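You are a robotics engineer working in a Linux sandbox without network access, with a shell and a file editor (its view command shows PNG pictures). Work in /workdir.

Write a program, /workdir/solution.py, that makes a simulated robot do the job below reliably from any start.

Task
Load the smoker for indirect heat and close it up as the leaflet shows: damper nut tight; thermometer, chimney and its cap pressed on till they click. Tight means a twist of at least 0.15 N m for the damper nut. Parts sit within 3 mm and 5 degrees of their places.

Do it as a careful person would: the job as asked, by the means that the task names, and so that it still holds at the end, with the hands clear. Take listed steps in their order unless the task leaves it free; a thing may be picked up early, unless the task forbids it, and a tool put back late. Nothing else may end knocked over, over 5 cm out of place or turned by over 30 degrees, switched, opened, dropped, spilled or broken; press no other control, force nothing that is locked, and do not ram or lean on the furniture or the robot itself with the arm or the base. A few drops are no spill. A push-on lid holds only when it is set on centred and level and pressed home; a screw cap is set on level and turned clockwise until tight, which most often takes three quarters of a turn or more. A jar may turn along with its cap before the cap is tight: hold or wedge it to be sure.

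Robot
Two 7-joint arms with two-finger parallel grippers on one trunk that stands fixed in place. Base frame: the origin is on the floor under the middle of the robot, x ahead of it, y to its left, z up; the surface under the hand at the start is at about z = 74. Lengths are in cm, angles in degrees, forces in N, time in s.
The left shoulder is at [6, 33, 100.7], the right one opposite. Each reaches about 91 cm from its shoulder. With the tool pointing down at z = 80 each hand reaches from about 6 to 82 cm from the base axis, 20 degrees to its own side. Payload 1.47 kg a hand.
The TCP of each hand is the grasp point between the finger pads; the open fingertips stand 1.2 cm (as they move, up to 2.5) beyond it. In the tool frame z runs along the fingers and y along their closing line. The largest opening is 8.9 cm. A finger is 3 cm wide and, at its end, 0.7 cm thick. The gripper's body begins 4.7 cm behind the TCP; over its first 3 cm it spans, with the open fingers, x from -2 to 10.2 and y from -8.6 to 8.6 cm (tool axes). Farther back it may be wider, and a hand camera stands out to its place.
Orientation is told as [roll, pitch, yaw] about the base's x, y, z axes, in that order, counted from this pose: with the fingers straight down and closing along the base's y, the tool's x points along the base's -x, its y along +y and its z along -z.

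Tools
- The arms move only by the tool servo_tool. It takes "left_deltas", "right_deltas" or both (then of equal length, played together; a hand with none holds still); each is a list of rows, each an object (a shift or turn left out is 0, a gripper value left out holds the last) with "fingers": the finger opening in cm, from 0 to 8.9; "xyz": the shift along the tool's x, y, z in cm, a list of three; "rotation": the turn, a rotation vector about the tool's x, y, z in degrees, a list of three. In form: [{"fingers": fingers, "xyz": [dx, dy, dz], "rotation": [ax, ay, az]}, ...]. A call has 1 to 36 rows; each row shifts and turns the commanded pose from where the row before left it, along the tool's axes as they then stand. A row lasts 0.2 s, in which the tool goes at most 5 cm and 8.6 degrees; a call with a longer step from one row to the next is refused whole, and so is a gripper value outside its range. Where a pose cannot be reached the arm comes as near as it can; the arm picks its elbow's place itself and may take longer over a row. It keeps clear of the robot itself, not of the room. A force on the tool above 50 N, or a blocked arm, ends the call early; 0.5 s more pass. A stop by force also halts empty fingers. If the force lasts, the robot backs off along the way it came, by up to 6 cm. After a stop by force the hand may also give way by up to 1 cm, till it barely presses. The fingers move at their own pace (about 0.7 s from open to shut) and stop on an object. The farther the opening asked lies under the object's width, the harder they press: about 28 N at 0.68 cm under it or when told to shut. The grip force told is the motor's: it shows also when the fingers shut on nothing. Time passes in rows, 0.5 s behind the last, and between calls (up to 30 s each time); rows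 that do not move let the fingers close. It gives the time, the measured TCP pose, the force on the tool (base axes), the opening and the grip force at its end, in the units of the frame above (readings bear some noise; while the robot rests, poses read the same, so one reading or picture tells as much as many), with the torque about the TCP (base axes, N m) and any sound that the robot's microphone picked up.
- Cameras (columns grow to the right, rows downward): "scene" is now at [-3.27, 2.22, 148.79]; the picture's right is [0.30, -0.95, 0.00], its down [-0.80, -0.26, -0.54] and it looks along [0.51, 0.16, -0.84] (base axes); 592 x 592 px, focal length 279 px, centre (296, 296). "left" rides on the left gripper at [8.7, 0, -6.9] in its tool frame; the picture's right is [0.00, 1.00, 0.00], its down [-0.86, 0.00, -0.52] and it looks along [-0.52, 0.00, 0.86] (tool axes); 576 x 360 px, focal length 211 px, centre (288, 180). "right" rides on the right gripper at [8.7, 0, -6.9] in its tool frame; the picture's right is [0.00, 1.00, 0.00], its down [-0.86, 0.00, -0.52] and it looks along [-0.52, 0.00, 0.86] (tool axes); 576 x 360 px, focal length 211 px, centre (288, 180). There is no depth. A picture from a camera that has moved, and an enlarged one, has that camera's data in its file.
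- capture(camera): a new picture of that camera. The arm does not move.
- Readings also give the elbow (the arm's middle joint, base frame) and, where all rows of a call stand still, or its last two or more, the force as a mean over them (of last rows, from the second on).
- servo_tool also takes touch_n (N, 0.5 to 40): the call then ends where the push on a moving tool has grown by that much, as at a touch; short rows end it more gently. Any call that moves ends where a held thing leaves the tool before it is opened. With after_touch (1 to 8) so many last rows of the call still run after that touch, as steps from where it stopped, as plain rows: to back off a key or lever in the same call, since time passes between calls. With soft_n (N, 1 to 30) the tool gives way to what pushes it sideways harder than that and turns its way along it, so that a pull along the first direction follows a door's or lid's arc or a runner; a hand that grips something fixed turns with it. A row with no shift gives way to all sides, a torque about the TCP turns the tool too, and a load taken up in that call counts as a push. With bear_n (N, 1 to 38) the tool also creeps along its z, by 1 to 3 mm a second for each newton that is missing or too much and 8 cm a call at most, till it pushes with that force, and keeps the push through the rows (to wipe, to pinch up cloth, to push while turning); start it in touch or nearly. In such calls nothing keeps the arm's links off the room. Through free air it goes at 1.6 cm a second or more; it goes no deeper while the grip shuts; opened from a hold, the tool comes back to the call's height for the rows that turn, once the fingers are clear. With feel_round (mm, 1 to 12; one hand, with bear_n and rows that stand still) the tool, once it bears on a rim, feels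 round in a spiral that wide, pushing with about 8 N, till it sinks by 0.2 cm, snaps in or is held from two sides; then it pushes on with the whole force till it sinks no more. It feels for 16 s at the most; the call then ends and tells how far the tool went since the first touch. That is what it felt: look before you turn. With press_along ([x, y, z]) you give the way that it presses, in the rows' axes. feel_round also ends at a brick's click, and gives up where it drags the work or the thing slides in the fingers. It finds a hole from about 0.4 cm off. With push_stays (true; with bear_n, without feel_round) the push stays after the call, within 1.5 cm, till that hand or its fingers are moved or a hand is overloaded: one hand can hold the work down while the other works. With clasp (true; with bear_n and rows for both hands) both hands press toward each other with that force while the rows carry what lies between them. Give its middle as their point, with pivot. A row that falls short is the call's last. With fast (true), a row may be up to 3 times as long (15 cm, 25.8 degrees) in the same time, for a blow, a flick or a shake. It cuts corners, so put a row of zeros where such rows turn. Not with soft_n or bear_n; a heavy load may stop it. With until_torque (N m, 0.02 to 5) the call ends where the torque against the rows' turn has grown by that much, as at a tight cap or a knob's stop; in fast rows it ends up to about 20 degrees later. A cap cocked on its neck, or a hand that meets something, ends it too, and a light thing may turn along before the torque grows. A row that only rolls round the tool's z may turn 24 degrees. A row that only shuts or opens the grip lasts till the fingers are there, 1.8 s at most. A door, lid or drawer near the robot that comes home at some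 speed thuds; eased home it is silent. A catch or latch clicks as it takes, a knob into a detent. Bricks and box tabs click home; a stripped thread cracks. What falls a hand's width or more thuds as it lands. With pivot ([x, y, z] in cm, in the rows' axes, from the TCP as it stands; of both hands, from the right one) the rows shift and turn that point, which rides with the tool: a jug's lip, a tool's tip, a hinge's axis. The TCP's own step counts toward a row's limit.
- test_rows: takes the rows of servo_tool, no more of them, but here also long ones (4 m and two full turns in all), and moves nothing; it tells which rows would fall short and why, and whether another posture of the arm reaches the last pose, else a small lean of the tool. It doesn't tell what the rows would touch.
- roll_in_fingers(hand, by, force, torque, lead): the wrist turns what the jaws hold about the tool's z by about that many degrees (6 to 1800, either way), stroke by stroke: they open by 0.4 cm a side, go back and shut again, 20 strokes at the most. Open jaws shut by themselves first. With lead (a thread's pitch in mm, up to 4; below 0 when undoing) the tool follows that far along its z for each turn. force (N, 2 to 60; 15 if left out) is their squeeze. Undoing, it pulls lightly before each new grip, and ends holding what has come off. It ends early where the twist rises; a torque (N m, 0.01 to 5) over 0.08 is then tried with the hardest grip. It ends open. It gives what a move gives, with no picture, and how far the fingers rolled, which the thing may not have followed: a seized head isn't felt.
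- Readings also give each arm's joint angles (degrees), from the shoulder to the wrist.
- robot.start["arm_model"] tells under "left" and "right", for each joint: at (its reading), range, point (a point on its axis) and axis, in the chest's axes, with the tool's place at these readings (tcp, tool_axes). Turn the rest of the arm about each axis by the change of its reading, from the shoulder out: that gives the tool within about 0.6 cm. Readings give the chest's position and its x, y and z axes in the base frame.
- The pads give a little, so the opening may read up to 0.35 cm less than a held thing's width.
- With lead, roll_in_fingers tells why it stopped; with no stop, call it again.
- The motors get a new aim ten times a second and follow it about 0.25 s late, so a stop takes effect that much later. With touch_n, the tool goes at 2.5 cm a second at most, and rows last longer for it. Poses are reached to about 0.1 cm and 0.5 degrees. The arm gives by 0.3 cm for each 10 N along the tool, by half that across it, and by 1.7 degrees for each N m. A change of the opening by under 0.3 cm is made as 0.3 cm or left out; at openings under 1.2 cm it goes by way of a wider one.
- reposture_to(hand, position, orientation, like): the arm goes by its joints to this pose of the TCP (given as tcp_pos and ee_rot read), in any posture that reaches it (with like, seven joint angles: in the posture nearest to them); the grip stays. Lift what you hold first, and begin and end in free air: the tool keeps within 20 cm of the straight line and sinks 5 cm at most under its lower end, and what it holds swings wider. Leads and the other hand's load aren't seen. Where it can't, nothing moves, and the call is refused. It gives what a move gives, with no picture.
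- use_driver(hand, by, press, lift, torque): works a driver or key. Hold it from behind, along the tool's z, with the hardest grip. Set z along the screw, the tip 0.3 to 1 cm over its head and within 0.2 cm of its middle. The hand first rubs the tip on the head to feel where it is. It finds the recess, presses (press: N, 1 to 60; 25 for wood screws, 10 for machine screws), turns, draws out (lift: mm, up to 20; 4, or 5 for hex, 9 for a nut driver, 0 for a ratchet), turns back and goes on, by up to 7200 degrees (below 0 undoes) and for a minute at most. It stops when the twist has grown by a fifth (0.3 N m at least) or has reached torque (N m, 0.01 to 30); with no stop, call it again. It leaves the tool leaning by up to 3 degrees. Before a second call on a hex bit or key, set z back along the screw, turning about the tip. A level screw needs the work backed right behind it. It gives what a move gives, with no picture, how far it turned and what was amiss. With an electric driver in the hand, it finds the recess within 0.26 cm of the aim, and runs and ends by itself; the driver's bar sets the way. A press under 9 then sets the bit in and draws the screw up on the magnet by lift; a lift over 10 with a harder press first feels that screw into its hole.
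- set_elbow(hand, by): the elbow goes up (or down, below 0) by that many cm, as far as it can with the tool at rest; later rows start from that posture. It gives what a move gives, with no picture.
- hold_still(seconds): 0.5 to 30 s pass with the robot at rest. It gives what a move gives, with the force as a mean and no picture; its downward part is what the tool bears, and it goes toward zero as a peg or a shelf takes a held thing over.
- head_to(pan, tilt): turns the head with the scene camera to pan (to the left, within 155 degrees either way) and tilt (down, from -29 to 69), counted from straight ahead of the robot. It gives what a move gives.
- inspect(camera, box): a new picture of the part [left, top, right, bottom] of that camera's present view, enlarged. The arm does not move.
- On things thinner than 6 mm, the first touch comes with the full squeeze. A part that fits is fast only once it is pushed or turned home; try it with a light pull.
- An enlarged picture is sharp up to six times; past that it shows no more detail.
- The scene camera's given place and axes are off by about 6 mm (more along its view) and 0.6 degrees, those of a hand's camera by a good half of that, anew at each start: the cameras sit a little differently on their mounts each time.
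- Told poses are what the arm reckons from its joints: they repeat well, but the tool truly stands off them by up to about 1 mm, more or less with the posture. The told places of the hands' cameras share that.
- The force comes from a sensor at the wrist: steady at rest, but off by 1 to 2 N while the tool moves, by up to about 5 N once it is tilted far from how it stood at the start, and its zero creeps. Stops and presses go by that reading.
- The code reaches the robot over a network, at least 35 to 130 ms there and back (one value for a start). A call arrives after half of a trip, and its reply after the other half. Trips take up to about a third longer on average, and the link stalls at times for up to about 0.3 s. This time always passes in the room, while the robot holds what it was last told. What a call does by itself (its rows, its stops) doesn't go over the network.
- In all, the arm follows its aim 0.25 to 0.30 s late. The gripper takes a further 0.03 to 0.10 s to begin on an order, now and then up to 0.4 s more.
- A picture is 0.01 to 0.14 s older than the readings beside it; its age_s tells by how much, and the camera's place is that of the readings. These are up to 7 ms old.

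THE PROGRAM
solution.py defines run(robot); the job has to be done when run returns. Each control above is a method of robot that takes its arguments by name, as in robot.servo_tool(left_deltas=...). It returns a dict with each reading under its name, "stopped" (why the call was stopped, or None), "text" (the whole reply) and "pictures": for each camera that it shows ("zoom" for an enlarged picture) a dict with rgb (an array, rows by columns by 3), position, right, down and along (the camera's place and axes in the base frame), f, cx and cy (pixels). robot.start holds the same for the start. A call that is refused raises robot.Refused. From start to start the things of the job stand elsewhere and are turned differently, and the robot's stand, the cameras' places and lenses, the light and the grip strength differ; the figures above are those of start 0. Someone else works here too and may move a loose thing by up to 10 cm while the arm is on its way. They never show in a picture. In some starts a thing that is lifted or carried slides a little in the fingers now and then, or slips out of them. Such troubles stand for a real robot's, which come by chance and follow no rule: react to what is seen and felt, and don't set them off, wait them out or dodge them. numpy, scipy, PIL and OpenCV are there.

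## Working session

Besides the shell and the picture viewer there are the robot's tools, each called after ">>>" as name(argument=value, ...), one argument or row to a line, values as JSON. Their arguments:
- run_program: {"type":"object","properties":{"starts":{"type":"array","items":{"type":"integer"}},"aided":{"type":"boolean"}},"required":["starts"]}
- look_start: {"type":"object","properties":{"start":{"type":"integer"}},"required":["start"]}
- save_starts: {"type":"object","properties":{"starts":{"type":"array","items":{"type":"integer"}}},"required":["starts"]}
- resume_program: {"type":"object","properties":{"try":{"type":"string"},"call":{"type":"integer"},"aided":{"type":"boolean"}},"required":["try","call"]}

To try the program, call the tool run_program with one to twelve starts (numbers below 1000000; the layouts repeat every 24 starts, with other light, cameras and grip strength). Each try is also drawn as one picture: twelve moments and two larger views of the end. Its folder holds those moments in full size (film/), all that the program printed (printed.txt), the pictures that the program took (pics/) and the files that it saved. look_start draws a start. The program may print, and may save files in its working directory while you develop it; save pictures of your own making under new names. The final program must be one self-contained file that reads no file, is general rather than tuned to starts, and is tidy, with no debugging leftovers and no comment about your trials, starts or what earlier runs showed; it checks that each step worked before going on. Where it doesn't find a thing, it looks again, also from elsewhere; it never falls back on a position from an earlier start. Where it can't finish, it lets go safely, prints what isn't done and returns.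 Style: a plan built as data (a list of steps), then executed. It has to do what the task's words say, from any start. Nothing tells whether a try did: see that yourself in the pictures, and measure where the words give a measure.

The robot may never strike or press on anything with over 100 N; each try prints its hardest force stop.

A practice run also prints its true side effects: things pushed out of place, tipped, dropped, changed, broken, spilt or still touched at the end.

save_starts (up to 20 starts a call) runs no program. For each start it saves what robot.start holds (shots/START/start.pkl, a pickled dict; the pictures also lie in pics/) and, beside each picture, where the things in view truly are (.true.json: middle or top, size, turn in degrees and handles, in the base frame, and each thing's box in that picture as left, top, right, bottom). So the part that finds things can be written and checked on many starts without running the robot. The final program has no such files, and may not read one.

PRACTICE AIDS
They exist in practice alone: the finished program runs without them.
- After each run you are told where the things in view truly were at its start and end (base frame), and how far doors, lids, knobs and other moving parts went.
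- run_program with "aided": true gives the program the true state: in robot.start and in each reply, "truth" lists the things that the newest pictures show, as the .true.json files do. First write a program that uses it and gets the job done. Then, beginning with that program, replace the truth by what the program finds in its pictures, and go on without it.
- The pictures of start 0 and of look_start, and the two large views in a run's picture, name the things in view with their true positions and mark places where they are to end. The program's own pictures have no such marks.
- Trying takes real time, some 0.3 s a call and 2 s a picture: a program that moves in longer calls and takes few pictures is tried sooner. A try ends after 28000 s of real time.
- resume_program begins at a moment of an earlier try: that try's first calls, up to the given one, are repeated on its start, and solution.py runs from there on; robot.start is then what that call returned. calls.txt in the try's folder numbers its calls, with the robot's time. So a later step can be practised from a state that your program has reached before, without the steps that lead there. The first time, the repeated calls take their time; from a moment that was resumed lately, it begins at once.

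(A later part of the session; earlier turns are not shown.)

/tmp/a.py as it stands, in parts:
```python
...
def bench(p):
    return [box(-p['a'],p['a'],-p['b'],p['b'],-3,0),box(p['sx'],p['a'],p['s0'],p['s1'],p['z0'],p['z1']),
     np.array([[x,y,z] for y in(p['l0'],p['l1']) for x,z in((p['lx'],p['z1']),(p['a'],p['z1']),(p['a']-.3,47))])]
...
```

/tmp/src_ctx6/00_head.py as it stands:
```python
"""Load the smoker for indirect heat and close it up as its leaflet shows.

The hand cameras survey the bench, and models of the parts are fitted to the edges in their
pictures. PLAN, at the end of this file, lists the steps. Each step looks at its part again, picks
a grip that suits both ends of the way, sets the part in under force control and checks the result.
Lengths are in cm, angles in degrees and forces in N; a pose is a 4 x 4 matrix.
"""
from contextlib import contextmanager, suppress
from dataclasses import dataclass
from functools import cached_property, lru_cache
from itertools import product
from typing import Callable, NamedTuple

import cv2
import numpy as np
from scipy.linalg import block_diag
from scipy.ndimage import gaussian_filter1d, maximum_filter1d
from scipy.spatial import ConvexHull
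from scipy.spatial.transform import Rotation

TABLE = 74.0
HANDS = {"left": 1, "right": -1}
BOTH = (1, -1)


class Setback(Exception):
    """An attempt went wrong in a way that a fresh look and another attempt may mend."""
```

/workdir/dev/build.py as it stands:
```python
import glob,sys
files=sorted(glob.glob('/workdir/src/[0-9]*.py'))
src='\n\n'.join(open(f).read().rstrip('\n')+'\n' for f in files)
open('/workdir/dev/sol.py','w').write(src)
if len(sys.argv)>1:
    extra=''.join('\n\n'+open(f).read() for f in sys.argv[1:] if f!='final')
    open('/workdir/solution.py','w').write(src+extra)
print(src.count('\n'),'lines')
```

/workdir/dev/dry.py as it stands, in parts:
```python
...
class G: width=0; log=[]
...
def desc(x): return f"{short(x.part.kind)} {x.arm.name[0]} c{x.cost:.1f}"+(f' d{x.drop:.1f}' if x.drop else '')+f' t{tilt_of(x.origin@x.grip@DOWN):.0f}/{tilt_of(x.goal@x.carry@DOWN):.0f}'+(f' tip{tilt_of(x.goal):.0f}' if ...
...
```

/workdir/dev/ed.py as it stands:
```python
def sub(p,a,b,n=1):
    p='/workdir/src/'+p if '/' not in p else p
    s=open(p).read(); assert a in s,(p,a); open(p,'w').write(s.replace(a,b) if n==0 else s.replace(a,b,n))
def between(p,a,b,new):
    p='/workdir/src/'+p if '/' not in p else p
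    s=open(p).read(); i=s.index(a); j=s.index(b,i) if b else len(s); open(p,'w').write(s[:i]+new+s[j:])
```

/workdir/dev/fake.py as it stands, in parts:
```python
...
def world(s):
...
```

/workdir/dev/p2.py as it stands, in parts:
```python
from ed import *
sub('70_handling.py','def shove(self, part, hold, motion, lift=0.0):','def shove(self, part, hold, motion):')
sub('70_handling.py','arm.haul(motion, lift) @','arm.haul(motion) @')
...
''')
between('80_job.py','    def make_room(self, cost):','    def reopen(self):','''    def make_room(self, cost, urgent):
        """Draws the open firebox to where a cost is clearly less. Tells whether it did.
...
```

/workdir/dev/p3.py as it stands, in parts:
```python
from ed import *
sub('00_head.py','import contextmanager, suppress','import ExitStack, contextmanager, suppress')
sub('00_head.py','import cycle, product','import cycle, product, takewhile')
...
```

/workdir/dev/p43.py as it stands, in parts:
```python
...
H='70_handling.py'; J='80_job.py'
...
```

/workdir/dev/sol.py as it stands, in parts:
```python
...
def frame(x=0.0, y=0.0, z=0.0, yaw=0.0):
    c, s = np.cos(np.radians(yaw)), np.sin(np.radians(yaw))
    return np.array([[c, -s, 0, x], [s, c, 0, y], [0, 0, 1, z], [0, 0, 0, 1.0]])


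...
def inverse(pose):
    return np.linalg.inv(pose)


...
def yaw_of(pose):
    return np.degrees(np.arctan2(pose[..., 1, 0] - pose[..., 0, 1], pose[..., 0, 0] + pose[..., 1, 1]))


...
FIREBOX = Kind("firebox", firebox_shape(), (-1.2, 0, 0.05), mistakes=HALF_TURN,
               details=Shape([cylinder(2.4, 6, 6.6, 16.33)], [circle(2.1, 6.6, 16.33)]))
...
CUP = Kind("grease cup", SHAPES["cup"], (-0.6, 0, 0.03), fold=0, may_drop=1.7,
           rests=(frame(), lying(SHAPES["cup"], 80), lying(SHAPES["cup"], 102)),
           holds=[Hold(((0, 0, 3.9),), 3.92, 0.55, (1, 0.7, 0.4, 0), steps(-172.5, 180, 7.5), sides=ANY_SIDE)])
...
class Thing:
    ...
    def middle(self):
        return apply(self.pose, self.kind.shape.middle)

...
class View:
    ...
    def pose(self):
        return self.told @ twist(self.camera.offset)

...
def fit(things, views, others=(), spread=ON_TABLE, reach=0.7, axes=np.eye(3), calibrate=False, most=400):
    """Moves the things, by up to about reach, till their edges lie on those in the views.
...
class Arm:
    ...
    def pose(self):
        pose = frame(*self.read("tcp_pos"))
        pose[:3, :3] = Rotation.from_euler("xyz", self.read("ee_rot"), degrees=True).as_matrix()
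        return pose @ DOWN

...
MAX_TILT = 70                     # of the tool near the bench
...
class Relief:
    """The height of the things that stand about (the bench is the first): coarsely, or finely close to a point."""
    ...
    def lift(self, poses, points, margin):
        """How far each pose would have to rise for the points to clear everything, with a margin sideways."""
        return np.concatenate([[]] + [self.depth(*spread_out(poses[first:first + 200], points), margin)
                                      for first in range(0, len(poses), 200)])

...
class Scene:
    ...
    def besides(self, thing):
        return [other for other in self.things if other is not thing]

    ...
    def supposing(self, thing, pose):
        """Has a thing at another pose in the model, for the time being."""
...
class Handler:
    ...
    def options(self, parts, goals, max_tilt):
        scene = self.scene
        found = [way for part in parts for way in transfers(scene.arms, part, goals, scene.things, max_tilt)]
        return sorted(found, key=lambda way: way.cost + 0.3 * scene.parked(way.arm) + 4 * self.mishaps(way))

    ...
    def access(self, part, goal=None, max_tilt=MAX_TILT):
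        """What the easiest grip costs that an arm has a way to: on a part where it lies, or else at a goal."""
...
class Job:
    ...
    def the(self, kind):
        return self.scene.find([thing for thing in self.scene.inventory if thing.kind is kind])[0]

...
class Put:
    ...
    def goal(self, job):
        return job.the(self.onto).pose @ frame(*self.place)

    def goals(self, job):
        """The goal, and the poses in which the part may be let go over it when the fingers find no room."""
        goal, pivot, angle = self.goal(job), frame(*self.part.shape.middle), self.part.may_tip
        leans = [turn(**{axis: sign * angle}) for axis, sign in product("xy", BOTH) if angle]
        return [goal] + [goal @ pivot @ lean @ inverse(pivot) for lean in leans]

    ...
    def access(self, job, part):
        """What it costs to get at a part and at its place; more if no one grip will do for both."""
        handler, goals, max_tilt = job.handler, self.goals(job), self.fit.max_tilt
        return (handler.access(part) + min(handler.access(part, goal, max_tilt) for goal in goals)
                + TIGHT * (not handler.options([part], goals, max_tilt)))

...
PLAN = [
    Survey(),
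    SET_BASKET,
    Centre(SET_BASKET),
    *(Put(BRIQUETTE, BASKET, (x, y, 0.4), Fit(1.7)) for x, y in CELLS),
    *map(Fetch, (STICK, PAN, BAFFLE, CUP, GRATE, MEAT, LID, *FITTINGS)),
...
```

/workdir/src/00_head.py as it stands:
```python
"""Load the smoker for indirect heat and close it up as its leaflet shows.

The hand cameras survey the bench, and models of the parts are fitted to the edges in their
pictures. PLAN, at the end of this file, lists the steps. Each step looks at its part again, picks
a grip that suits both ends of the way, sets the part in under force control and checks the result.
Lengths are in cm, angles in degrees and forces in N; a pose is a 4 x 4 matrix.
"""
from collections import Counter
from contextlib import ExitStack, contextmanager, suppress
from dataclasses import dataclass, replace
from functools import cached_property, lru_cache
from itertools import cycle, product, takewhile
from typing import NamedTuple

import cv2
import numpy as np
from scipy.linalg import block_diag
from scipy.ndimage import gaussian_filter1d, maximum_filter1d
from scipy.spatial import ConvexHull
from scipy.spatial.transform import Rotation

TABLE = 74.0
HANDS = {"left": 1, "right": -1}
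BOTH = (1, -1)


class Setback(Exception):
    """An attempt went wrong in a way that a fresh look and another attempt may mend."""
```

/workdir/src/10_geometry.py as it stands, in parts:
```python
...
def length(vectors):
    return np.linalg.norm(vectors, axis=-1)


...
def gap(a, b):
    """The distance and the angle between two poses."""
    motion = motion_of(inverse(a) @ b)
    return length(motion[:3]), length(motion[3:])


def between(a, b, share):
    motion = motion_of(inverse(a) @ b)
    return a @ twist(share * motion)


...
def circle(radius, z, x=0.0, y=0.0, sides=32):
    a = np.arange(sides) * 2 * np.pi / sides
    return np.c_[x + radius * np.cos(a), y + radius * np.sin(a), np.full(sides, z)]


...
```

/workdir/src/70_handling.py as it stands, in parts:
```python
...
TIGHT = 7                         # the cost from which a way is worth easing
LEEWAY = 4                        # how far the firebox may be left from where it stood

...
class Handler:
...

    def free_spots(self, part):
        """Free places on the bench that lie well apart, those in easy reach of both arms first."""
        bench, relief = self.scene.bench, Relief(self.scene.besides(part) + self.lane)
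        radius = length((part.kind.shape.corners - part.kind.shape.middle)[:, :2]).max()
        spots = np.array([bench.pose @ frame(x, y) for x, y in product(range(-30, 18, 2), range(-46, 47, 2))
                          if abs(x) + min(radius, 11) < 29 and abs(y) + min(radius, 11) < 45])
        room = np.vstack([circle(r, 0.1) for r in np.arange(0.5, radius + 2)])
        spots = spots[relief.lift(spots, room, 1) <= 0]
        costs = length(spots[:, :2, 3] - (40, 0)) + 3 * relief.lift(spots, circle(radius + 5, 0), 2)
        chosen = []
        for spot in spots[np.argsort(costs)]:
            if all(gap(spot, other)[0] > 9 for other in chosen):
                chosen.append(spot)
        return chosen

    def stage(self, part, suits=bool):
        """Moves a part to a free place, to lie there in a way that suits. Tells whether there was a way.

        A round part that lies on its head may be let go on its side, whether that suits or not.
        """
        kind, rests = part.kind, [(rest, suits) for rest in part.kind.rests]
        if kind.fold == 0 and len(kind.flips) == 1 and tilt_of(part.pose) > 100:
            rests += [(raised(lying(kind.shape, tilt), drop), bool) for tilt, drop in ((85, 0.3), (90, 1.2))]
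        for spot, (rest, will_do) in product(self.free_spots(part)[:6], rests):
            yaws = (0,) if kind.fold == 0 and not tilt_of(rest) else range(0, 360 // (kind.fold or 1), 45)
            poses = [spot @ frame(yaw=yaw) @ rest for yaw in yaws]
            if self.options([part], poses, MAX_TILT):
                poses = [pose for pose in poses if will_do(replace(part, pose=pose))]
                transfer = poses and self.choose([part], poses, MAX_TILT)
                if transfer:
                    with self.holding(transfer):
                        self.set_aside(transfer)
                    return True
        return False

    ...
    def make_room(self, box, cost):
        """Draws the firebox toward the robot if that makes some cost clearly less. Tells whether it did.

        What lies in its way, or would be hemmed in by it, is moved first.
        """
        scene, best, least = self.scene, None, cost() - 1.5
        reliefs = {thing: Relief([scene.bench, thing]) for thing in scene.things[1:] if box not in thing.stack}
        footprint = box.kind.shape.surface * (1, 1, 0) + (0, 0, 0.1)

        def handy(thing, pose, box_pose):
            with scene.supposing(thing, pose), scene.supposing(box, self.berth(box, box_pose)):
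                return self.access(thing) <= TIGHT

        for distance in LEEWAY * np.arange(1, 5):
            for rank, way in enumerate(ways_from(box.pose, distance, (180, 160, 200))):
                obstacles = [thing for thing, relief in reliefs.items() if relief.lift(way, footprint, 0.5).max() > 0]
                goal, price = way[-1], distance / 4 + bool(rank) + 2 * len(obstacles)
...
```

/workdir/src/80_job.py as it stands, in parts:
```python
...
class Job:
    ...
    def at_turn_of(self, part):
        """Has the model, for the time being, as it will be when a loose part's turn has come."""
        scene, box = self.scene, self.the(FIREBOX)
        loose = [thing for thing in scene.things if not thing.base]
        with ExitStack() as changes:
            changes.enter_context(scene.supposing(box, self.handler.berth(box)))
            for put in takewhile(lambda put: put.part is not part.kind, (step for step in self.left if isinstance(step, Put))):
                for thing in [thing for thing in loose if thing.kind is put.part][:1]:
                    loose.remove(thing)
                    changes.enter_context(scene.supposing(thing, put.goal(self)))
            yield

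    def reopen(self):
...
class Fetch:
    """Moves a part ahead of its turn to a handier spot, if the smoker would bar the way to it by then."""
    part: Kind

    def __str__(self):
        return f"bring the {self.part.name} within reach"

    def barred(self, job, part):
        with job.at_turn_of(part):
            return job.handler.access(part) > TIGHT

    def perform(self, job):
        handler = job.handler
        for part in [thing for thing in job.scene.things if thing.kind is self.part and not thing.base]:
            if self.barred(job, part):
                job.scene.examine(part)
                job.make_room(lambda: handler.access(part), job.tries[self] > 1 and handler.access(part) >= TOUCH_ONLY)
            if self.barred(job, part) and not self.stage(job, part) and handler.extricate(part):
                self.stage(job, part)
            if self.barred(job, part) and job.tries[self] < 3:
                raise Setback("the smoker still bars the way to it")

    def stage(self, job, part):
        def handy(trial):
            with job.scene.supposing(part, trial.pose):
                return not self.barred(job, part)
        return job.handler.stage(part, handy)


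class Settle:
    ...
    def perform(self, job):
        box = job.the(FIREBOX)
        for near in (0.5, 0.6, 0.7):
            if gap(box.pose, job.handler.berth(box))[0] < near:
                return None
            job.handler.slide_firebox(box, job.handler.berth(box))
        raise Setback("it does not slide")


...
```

```bash
cd /workdir/dev; cat > t4.py <<'E'
from dry import *
s=int(sys.argv[1]); job=G.job=world(s); sc=job.scene; H=job.handler
for st in PLAN:
    t=None
    if isinstance(st,Put):
        if st.part is CUP: break
        t=[x for x in sc.things if x.kind is st.part and not x.base][0]; t.pose=st.goal(job); t.base=job.the(st.onto); t.views=(1,)
    job.done[st]=t
box=job.the(FIREBOX); cup=job.the(CUP); print(s,'yaw',yaw_of(box.pose),'ring to shelf',sc.bench.pose[0,3]+21.9-st.goal(job)[0,3])
for d in (4,4.6,6):
  for yaw in (0,12,-12,24,-24):
    m=frame(*box.middle[:2])
    with sc.supposing(box,frame(-d)@m@frame(yaw=yaw)@inverse(m)@box.pose):
        o=H.options([cup],st.goals(job),35)
        print('  ',d,yaw,'place',round(float(H.access(cup,st.goal(job),35)),1),o and desc(o[0]))
E
export OMP_NUM_THREADS=1; time (for s in 4 7 19; do echo $s; done | xargs -P2 -n1 sh -c 'python t4.py $0 > /tmp/o$0.txt 2>&1'); paste /tmp/o4.txt /tmp/o7.txt /tmp/o19.txt | column -t -s$'\t' | cut -c1-200; python - <<'E'
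from fake import *
for s in range(24):
    j=world(s); b=[t for t in j.scene.things if t.kind is FIREBOX][0]; print(s,round(yaw_of(b.pose)),round(j.scene.bench.pose[0,3]+21.9-(b.pose@frame(16.33))[0,3],1),end=' | ')
E
```

```text
0 -90 27.8 | 1 -91 28.1 | 2 -93 26.8 | 3 -90 27.8 | 4 -1 1.0 | 5 -90 28.0 | 6 -89 27.7 | 7 14 1.6 | 8 -90 27.6 | 9 -90 27.9 | 10 -90 27.5 | 11 -90 27.8 | 12 -90 26.9 | 13 -88 25.3 | 14 -89 20.5 | 15 -90 28.0 | 16 -86 25.0 | 17 -89 27.1 | 18 -90 28.0 | 19 -7 0.7 | 20 -89 26.2 | 21 -90 27.9 | 22 -89 27.3 | 23 -87 25.0 | 
real	0m11.839s
user	0m16.771s
sys	0m1.129s
bash: column: command not found
```

```bash
paste /tmp/o4.txt /tmp/o7.txt /tmp/o19.txt | expand -t 52 | cut -c1-200
```

```text
4 yaw -1.3891947618136784 ring to shelf 1.0484846377554362                                              7 yaw 14.443582828122338 ring to shelf 1.5744795512356546                                       
   4 0 place 4.4 cup l c6.3 d0.2 t15/15                4 0 place 2.6 cup l c5.7 d0.2 t15/15                4 0 place 5.0 cup l c8.8 d0.2 t15/15
   4 12 place 3.0 cup l c5.6 d0.2 t15/15               4 12 place 2.1 cup l c4.4 d0.2 t15/15               4 12 place 4.4 cup l c8.4 d0.2 t15/15
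   4 -12 place 5.2 cup l c10.4 d1.7 t22/22             4 -12 place 3.4 cup l c6.0 d0.2 t15/15              4 -12 place 4.5 cup l c9.9 d1.3 t23/22
   4 24 place 2.6 cup l c4.2 d0.2 t15/15               4 24 place 0.8 cup l c2.5 t0/0                      4 24 place 3.5 cup l c5.7 t15/15
   4 -24 place 3.3 cup l c9.6 d1.5 t7/8                4 -24 place 5.1 cup l c6.8 d0.2 t15/15              4 -24 place 3.1 cup l c12.7 d1.6 t23/22
   4.6 0 place 3.7 cup l c5.4 d0.2 t15/15              4.6 0 place 2.0 cup l c5.0 d0.2 t15/15              4.6 0 place 4.3 cup l c6.3 d0.2 t15/15
   4.6 12 place 2.3 cup l c4.7 d0.2 t15/15             4.6 12 place 1.4 cup l c3.2 t0/0                    4.6 12 place 3.5 cup l c5.9 d0.2 t15/15
   4.6 -12 place 4.9 cup l c9.6 d1.3 t22/22            4.6 -12 place 2.7 cup l c5.3 d0.2 t15/15            4.6 -12 place 3.6 cup l c6.1 d0.2 t15/15
   4.6 24 place 2.0 cup l c3.5 d0.2 t15/15             4.6 24 place 0.1 cup l c1.7 t0/0                    4.6 24 place 2.7 cup l c4.7 t15/15
   4.6 -24 place 2.4 cup l c9.0 d1.5 t7/8              4.6 -24 place 4.4 cup l c6.2 d0.2 t15/15            4.6 -24 place 2.2 cup l c10.5 d1.6 t23/22
   6 0 place 2.3 cup l c4.0 d0.2 t15/15                6 0 place 1.4 cup l c2.5 t0/0                       6 0 place 2.6 cup l c4.2 d0.2 t15/15
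   6 12 place 1.5 cup l c3.3 d0.2 t15/15               6 12 place 0.1 cup l c1.3 t0/0                      6 12 place 1.7 cup l c3.9 d0.2 t15/15
   6 -12 place 2.8 cup l c4.9 d0.2 t15/15              6 -12 place 2.0 cup l c3.8 t0/0                     6 -12 place 1.8 cup l c4.6 d0.2 t15/15
   6 24 place 0.5 cup l c2.0 t7/7                      6 24 place 0.0 cup l c0.6 t8/8                      6 24 place 1.0 cup l c2.9 t15/15
   6 -24 place 1.7 cup l c7.4 d1.0 t7/8                6 -24 place 3.0 cup l c4.6 t0/0                     6 -24 place 0.8 cup l c8.6 d1.6 t23/22
```

```bash
cd /workdir/dev; cat > p4.py <<'E'
from ed import *
sub('70_handling.py','LEEWAY = 4                        #','LEEWAY = 4.3                      #')
sub('80_job.py','for near in (0.5, 0.6, 0.7):','for near in (0.35, 0.4, 0.45):')
sub('80_job.py','''        """Has the model, for the time being, as it will be when a loose part's turn has come."""
        scene, box = self.scene, self.the(FIREBOX)
        loose = [thing for thing in scene.things if not thing.base]
''','''        """Has the model, for the time being, as it will be when a loose part's turn has come. Gives the step for it."""
        scene, box = self.scene, self.the(FIREBOX)
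        loose = [thing for thing in scene.things if not thing.base]
        puts = [step for step in self.left if isinstance(step, Put)]
        turn_index = [put.part for put in puts].index(part.kind)
''')
sub('80_job.py','takewhile(lambda put: put.part is not part.kind, (step for step in self.left if isinstance(step, Put))):','puts[:turn_index]:')
sub('80_job.py','''put.goal(self)))
            yield
''','''put.goal(self)))
            yield puts[turn_index]
''')
sub('00_head.py',', takewhile','')
sub('80_job.py','''    """Moves a part ahead of its turn to a handier spot, if the smoker would bar the way to it by then."""''',
'''    """Sees to it, ahead of a part's turn, that there will be a good way to the part and to its place."""''')
sub('80_job.py','''            return job.handler.access(part) > TIGHT

''','''            return job.handler.access(part) > TIGHT

    def place_cost(self, job, part):
        with job.at_turn_of(part) as put:
            return job.handler.access(part, put.goal(job), put.fit.max_tilt)

''')
sub('80_job.py','''and not thing.base]:
            if self.barred(job, part):
''','''and not thing.base]:
            if self.place_cost(job, part) > TIGHT:
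                job.make_room(lambda: self.place_cost(job, part), False)
            if self.barred(job, part):
''')
between('70_handling.py','    def free_spots(self, part):','    def stage(self, part','''    def free_spots(self, part, relief):
        """Places on the bench that lie well apart and where a part fits in, those in easy reach of both arms first."""
        shape = part.kind.shape
        radius = length((shape.corners - shape.middle)[:, :2]).max()
        spots = np.array([self.scene.bench.pose @ frame(x, y) for x, y in product(range(-30, 18, 2), range(-46, 47, 2))
                          if abs(x) + min(radius, 11) < 29 and abs(y) + min(radius, 11) < 45])
        if part.kind.small:
            spots = spots[relief.lift(spots, np.vstack([circle(r, 0.1) for r in np.arange(0.5, radius + 2)]), 1) <= 0]
        else:
            spots = spots[np.minimum(*(relief.lift(spots @ frame(yaw=yaw), shape.footprint, 2.5) for yaw in (0, 90))) <= 0]
        costs = length(spots[:, :2, 3] - (40, 0)) + 3 * relief.lift(spots, circle(radius + 5, 0), 2)
        chosen = []
        for spot in spots[np.argsort(costs)]:
            if all(gap(spot, other)[0] > 9 for other in chosen):
                chosen.append(spot)
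        return chosen

''')
sub('70_handling.py','''        kind, rests = part.kind, [(rest, suits) for rest in part.kind.rests]
''','''        kind, rests = part.kind, [(rest, suits) for rest in part.kind.rests]
        relief = Relief(self.scene.besides(part) + self.lane)
''')
sub('70_handling.py','self.free_spots(part)[:6]','self.free_spots(part, relief)[:6]')
sub('70_handling.py','''            if self.options([part], poses, MAX_TILT):''','''            poses = [pose for pose in poses if kind.small or relief.lift(pose[None], kind.shape.footprint, 2.5) <= 0]
            if self.options([part], poses, MAX_TILT):''')
sub('70_handling.py','''        footprint = box.kind.shape.surface * (1, 1, 0) + (0, 0, 0.1)
''','''        footprint = box.kind.shape.footprint
''')
E
python p4.py; grep -n "class Shape" -A42 ../src/10_geometry.py | grep -n "cached_property" -A4 | head -30; grep -n "self.surface\|self.radius" ../src/10_geometry.py
```

```text
143:        self.radius = length(self.corners - self.middle).max()
206:        return np.vstack([skin(solid, max(0.4, self.radius / 12)) for solid in self.solids])
```

```bash
cd /workdir; sed -n 185,235p src/10_geometry.py; grep -n "footprint" src/*.py; cat dev/t3.py; cat dev/dry.sh; nproc
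```

```text
        """The edge points that show from the eye, their directions and the length each stands for."""
        rays = eye - self.points
        front_a, front_b = np.sum(rays * self.face_a, axis=1) > 0, np.sum(rays * self.face_b, axis=1) > 0
        index = np.flatnonzero((front_a != front_b) | (self.sharp & front_a & front_b))
        index = index[~self.hides(self.points[index], eye)]
        grazing = unit(np.cross(self.face_a[index] + self.face_b[index], rays[index]))
        along = np.where(self.sharp[index, None], self.along[index], grazing)
        seen_length = np.abs(np.sum(self.along[index] * np.cross(unit(np.cross(rays[index], along)),
                                                                  unit(rays[index])), axis=1))
        return self.points[index], along, self.span[index] * seen_length

    @cached_property
    def hull(self):
        return self.corners[ConvexHull(self.corners).vertices]

    @cached_property
    def hull_planes(self):
        return ConvexHull(self.hull).equations

    @cached_property
    def surface(self):
        return np.vstack([skin(solid, max(0.4, self.radius / 12)) for solid in self.solids])
src/70_handling.py:88:            spots = spots[np.minimum(*(relief.lift(spots @ frame(yaw=yaw), shape.footprint, 2.5) for yaw in (0, 90))) <= 0]
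src/70_handling.py:108:            poses = [pose for pose in poses if kind.small or relief.lift(pose[None], kind.shape.footprint, 2.5) <= 0]
src/70_handling.py:142:        footprint = box.kind.shape.footprint
src/70_handling.py:150:                obstacles = [thing for thing, relief in reliefs.items() if relief.lift(way, footprint, 0.5).max() > 0]
src/70_handling.py:153:                        and apply(inverse(scene.bench.pose) @ goal, footprint)[:, 0].min() > -30):
from dry import *
s=int(sys.argv[1]); job=G.job=world(s); sc=job.scene; H=job.handler
for st in PLAN[:9]:
    t=None
    if isinstance(st,Put):
        t=[x for x in sc.things if x.kind is st.part and not x.base][0]; t.pose=st.goal(job); t.base=job.the(st.onto); t.views=(1,)
    job.done[st]=t
box=job.the(FIREBOX); print(s,'bench',sc.bench.pose[:2,3],'box',box.pose[:2,3],[(short(t.kind),t.middle[:2].round()) for t in sc.things[2:] if not t.base])
for t in sc.things:
    if t.kind.holds and not t.base:
        with job.at_turn_of(t): a=H.access(t)
        if a>TIGHT:
            r=[]
            for d in (0,4,8,12):
                with sc.supposing(box,frame(-d)@box.pose): r.append(round(float(H.access(t)),1))
            fp=box.kind.shape.surface*(1,1,0)+(0,0,.1)
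            print('  ',t.kind.name,'turn',round(float(a),1),'now by slide',r,[[short(o.kind) for o in sc.things[1:] if box not in o.stack and Relief([sc.bench,o]).lift(ways_from(box.pose,d,[180])[0],fp,.5).max()>0] for d in (4,8,12)])
wrap(Handler,'stage',None,lambda r,s,p,*a:print('   stage',p.kind.name,r,p.middle,len(s.free_spots(p))))
wrap(Handler,'make_room',None,lambda r,*a:print('   make_room',r))
t0=time.time()
for st in PLAN[9:22]:
    if st not in job.done: job.attempt(st)
print(G.log,round(time.time()-t0))
# dry.sh [seed] [layouts]
cd /workdir; python dev/build.py >/dev/null; cd dev; export OMP_NUM_THREADS=1; S=${1:+:$1}; L=${2:-$(seq 0 23)}
for l in $L; do echo $l$S; done | xargs -P2 -n1 python dry.py 2>&1 | sort -n
2
```

```bash
cd /workdir; cat >> src/10_geometry.py <<'EOF'

    @cached_property
    def footprint(self):
        """The surface flattened onto the ground."""
        return self.surface * (1, 1, 0) + (0, 0, 0.1)
EOF
tail -15 src/10_geometry.py; sed -n 1,200p src/70_handling.py
```

```text
    def hull(self):
        return self.corners[ConvexHull(self.corners).vertices]

    @cached_property
    def hull_planes(self):
        return ConvexHull(self.hull).equations

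    @cached_property
    def surface(self):
        return np.vstack([skin(solid, max(0.4, self.radius / 12)) for solid in self.solids])

    @cached_property
    def footprint(self):
        """The surface flattened onto the ground."""
        return self.surface * (1, 1, 0) + (0, 0, 0.1)
# ---------------------------------------------------------------------------------------- handling

IN_HAND, SLID = (0.4, 0.05, 0.5, 1, 8, 1), (1, 0.2, 1, 4, 25, 4)
IN_PLACE = (0.4, 0.4, 0.001, 0.01, 0.01, 4)
NUDGES = [(0, 0), (0, 0.14), (0, -0.14), (0.22, 0), (-0.22, 0), (0, 0.28), (0, -0.28),
          *product((0.25, -0.25), (0.2, -0.2)), (0, 0.07), (0, -0.07)]
NO_ACCESS = 20                    # the cost of getting at a part where there is no way to
TOUCH_ONLY = 11                   # the least cost of getting at one that can be touched but not gripped
TIGHT = 7                         # the cost from which a way is worth easing
LEEWAY = 4.3                      # how far the firebox may be left from where it stood


class OutOfReach(Setback):
    """Neither hand has a way to a part."""


class Handler:
    """Takes the things of a scene from place to place."""

    def __init__(self, scene):
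        self.scene = scene
        self.failed = []          # the tool's poses in the grips that have come to nothing
        self.lane = []            # the firebox at the places between which it is slid, to be kept clear

    # Planning.

    def mishaps(self, transfer):
        """How often a grip like the transfer's has come to nothing."""
        pick = transfer.ends[0]
        return sum(length((pick - pose)[:3, 3]) < 0.7 and np.abs(np.sum(pick * pose, axis=0)[:3]).min() > 0.975
                   for pose in self.failed)

    def options(self, parts, goals, max_tilt):
        scene = self.scene
        found = [way for part in parts for way in transfers(scene.arms, part, goals, scene.things, max_tilt)]
        return sorted(found, key=lambda way: way.cost + 0.3 * scene.parked(way.arm) + 4 * self.mishaps(way))

    def choose(self, parts, goals, max_tilt):
        """The best transfer of one of the parts to one of the goals that an arm can follow, or None."""
        scene, refused = self.scene, []
        for transfer in self.options(parts, goals, max_tilt):
            arm, part, (pick, place) = transfer.arm, transfer.part, transfer.ends
            if any(arm is other and max(gap(pick, a) + gap(place, b)) < 14 for other, a, b in refused):
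                continue
            scene.make_way(arm)
            above_pick, above_place = (scene.hover_over(arm, pose, 7, transfer.opening) for pose in (pick, place))
            there = route(arm, scene.relief(), arm.pose, above_pick, min(arm.opening, transfer.opening))
            onward = there and route(arm, scene.relief(part), above_pick, above_place, transfer.hold.width,
                                     apply(inverse(transfer.carry), part.kind.shape.surface))
            if onward and arm.can_follow([*there, pick]) and arm.can_follow([*there, *onward, place]):
                return transfer
            refused.append((arm, pick, place))
            if len(refused) == 20:
                break
        return None

    def access(self, part, goal=None, max_tilt=MAX_TILT):
        """What the easiest grip costs that an arm has a way to: on a part where it lies, or else at a goal."""
        scene, kind, pose, ways, refused = self.scene, part.kind, part.pose if goal is None else goal, [], []
        site = Site(scene.arms, scene.things, part, apply(pose, kind.shape.middle))

        def offer(tools, costs, opening):
            ways.extend((costs[a, i], scene.arms[a], tools[i], opening) for a, i in np.argwhere(costs < NO_ACCESS))

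        for hold in kind.holds:
            tools = all_round(kind, pose, grips_of(hold)[0])
            costs, _ = site.pick_costs(tools, hold.width) if goal is None else site.place_costs(tools, hold.width, max_tilt)
            offer(tools, costs, hold.width + 1.2)
        if not ways and goal is None:
            tools = all_round(kind, pose, touches_of(kind, 0)[0])
            offer(tools, TOUCH_ONLY + site.touch_costs(tools, 0), 0)
        for cost, arm, tool, opening in sorted(ways, key=lambda way: way[0])[:150]:
            if len(refused) < 8 and not any(arm is other and gap(tool, tried)[1] < 14 for other, tried in refused):
                if route(arm, site.coarse, PARKED[arm.name], scene.hover_over(arm, tool, 7, opening), opening):
                    return cost
                refused.append((arm, tool))
        return NO_ACCESS

    def free_spots(self, part, relief):
        """Places on the bench that lie well apart and where a part fits in, those in easy reach of both arms first."""
        shape = part.kind.shape
        radius = length((shape.corners - shape.middle)[:, :2]).max()
        spots = np.array([self.scene.bench.pose @ frame(x, y) for x, y in product(range(-30, 18, 2), range(-46, 47, 2))
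                          if abs(x) + min(radius, 11) < 29 and abs(y) + min(radius, 11) < 45])
        if part.kind.small:
            spots = spots[relief.lift(spots, np.vstack([circle(r, 0.1) for r in np.arange(0.5, radius + 2)]), 1) <= 0]
        else:
            spots = spots[np.minimum(*(relief.lift(spots @ frame(yaw=yaw), shape.footprint, 2.5) for yaw in (0, 90))) <= 0]
        costs = length(spots[:, :2, 3] - (40, 0)) + 3 * relief.lift(spots, circle(radius + 5, 0), 2)
        chosen = []
        for spot in spots[np.argsort(costs)]:
            if all(gap(spot, other)[0] > 9 for other in chosen):
                chosen.append(spot)
        return chosen

    def stage(self, part, suits=bool):
        """Moves a part to a free place, to lie there in a way that suits. Tells whether there was a way.

        A round part that lies on its head may be let go on its side, whether that suits or not.
        """
        kind, rests = part.kind, [(rest, suits) for rest in part.kind.rests]
        relief = Relief(self.scene.besides(part) + self.lane)
        if kind.fold == 0 and len(kind.flips) == 1 and tilt_of(part.pose) > 100:
            rests += [(raised(lying(kind.shape, tilt), drop), bool) for tilt, drop in ((85, 0.3), (90, 1.2))]
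        for spot, (rest, will_do) in product(self.free_spots(part, relief)[:6], rests):
            yaws = (0,) if kind.fold == 0 and not tilt_of(rest) else range(0, 360 // (kind.fold or 1), 45)
            poses = [spot @ frame(yaw=yaw) @ rest for yaw in yaws]
            poses = [pose for pose in poses if kind.small or relief.lift(pose[None], kind.shape.footprint, 2.5) <= 0]
            if self.options([part], poses, MAX_TILT):
                poses = [pose for pose in poses if will_do(replace(part, pose=pose))]
                transfer = poses and self.choose([part], poses, MAX_TILT)
                if transfer:
                    with self.holding(transfer):
                        self.set_aside(transfer)
                    return True
        return False

    def extricate(self, part):
        """Drags a part that is hemmed in to where it can be gripped. Tells whether there was a way."""
        scene, relief, places = self.scene, Relief(self.scene.besides(part), part.middle), []
        for distance in (1.5, 3, 4.5, 6) if TOUCH_ONLY <= self.access(part) < NO_ACCESS else ():
            for way in ways_from(part.pose, distance, range(0, 360, 45)):
                if relief.lift(way, part.kind.shape.surface, 0).max() < 0.25:
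                    with scene.supposing(part, way[-1]):
                        cost = self.access(part)
                    places += [(cost + distance / 2, way[-1])] * int(cost < TOUCH_ONLY)
        for _, place in sorted(places, key=lambda place: place[0]):
            with suppress(OutOfReach):
                self.drag(part, place)
                part.views = ()
                scene.examine(part)
                return True
        return False

    def make_room(self, box, cost):
        """Draws the firebox toward the robot if that makes some cost clearly less. Tells whether it did.

        What lies in its way, or would be hemmed in by it, is moved first.
        """
        scene, best, least = self.scene, None, cost() - 1.5
        reliefs = {thing: Relief([scene.bench, thing]) for thing in scene.things[1:] if box not in thing.stack}
        footprint = box.kind.shape.footprint

        def handy(thing, pose, box_pose):
            with scene.supposing(thing, pose), scene.supposing(box, self.berth(box, box_pose)):
                return self.access(thing) <= TIGHT

        for distance in LEEWAY * np.arange(1, 5):
            for rank, way in enumerate(ways_from(box.pose, distance, (180, 160, 200))):
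                obstacles = [thing for thing, relief in reliefs.items() if relief.lift(way, footprint, 0.5).max() > 0]
                goal, price = way[-1], distance / 4 + bool(rank) + 2 * len(obstacles)
                if (price < least and all(thing.kind.holds for thing in obstacles)
                        and apply(inverse(scene.bench.pose) @ goal, footprint)[:, 0].min() > -30):
                    with scene.supposing(box, goal):
                        total = cost() + price
                    best, least = ((goal, obstacles), total) if total < least else (best, least)
        if best is None:
            return False
        goal, obstacles = best
        self.lane += [Thing(FIREBOX, box.pose), Thing(FIREBOX, goal)]
        obstacles += [thing for thing in reliefs if thing not in obstacles and thing.kind.holds
                      and not handy(thing, thing.pose, goal) and handy(thing, thing.pose, box.pose)]
        for thing in sorted(obstacles, key=self.access):
            if not self.stage(thing, lambda trial: handy(thing, trial.pose, goal)):
                return False
        self.slide_firebox(box, goal)
        return True

    def berth(self, box, pose=None):
        """The pose in which the firebox may be left that is nearest to its present one, or to another."""
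        pose = box.pose if pose is None else pose
        away = (pose - (self.lane or [box])[0].pose)[:2, 3]
        return frame(*unit(away) * min(LEEWAY - length(away), 0)) @ pose

    # Carrying.

    @contextmanager
    def holding(self, transfer):
        """Picks the part up. After a setback it is put back, or looked for if it has left the fingers."""
        arm, part = transfer.arm, transfer.part
        riders = {thing: inverse(part.pose) @ thing.pose for thing in self.scene.things if part in thing.stack[:-1]}
        try:
            self.pick(transfer)
            yield
        except Setback as setback:
            if not isinstance(setback, Lost):
                self.failed.append(transfer.ends[0])
            if arm.load and arm.grips():
                with suppress(Setback):
                    self.put_back(transfer)
            if arm.load:
                self.lay_down(arm)
                self.scene.look_for(part)
                self.scene.find([part])
            raise
        finally:
            for rider, seat in riders.items():
                rider.pose, rider.views = part.pose @ seat, ()

    def pick(self, transfer):
```

```bash
cd /workdir; python dev/build.py; cd dev; sed -i "s/,len(s.free_spots(p))))/))/" t3.py; for l in 4 7 16 19; do echo $l; done | OMP_NUM_THREADS=1 xargs -P2 -n1 timeout 200 python t3.py 2>&1 | tail -40
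```

```text
2740 lines
7 bench [56.47 12.05] box [60.98 11.17] [('fireb', array([63., 12.])), ('brisk', array([29., -6.])), ('stick', array([30., 12.])), ('pan', array([ 32., -24.])), ('board', array([ 65., -22.])), ('stick', array([40., 12.])), ('grate', array([ 50., -22.])), ('baffl', array([36., -5.])), ('cap', array([74., -6.])), ('cup', array([68., 30.])), ('dampe', array([ 83., -17.])), ('therm', array([ 66., -10.])), ('nut', array([ 61., -25.])), ('pipe', array([76., 37.]))]
   stage hickory stick True [32.46 30.04 75.18]
   make_room True
['STAGE@12 stick l c3.0 t30/30', 'SLIDE [-8.6  0. ] at 12', 'SLIDE [ 4.3 -0. ] at 21', 'reach fireb o2.05 t10'] 9
4 bench [51.31  7.  ] box [55.84 12.39] [('fireb', array([58., 12.])), ('pan', array([ 28., -32.])), ('brisk', array([ 25., -14.])), ('stick', array([25.,  3.])), ('grate', array([ 45., -27.])), ('stick', array([37.,  9.])), ('board', array([ 60., -27.])), ('baffl', array([ 32., -11.])), ('cap', array([ 79., -20.])), ('dampe', array([51., -7.])), ('therm', array([ 67., -38.])), ('cup', array([71., 48.])), ('nut', array([ 58., -40.])), ('pipe', array([60., 40.]))]
   stage hickory stick True [41.31 -9.   75.18]
   make_room True
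['STAGE@12 stick l c4.3 t22/20', 'SLIDE [-12.9   0. ] at 12', 'SLIDE [ 8.6 -0. ] at 21'] 9
19 bench [56.35  2.05] box [61.29  1.12] [('board', array([ 65., -32.])), ('stick', array([28.,  1.])), ('stick', array([35.,  2.])), ('pan', array([ 33., -34.])), ('baffl', array([ 36., -15.])), ('cup', array([67., 28.])), ('grate', array([ 50., -28.])), ('brisk', array([ 29., -15.])), ('lid', array([51., 34.])), ('dampe', array([ 79., -33.])), ('nut', array([ 77., -17.])), ('therm', array([ 66., -18.])), ('pipe', array([69., 20.])), ('cap', array([ 66., -31.]))]
   make_room True
['SLIDE [-8.6  0. ] at 12', 'SLIDE [4.3 0. ] at 21'] 8
16 bench [56.75 17.1 ] box [52.46 17.54] [('board', array([ 65., -17.])), ('stick', array([36., 18.])), ('stick', array([29., 17.])), ('pan', array([ 34., -19.])), ('baffl', array([38.,  0.])), ('cup', array([70., 49.])), ('grate', array([ 51., -17.])), ('brisk', array([29.,  3.])), ('lid', array([55., 49.])), ('dampe', array([69.,  7.])), ('nut', array([ 77., -21.])), ('therm', array([71., 11.])), ('pipe', array([73., 33.])), ('cap', array([67., -9.]))]
   vent damper turn 20.0 now by slide [20.0, 0.2, 0.2, 0.2] [['baffl'], ['stick', 'baffl'], ['stick', 'stick', 'baffl', 'brisk']]
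   stage heat baffle True [40.75 47.1  77.17]
   stage hickory stick True [34.75 43.1  75.18]
   make_room True
['STAGE@16 baffl l c0.2 t0/0', 'STAGE@16 stick l c1.7 d0.1 t0/0', 'SLIDE [-4.3  0. ] at 16'] 10
```

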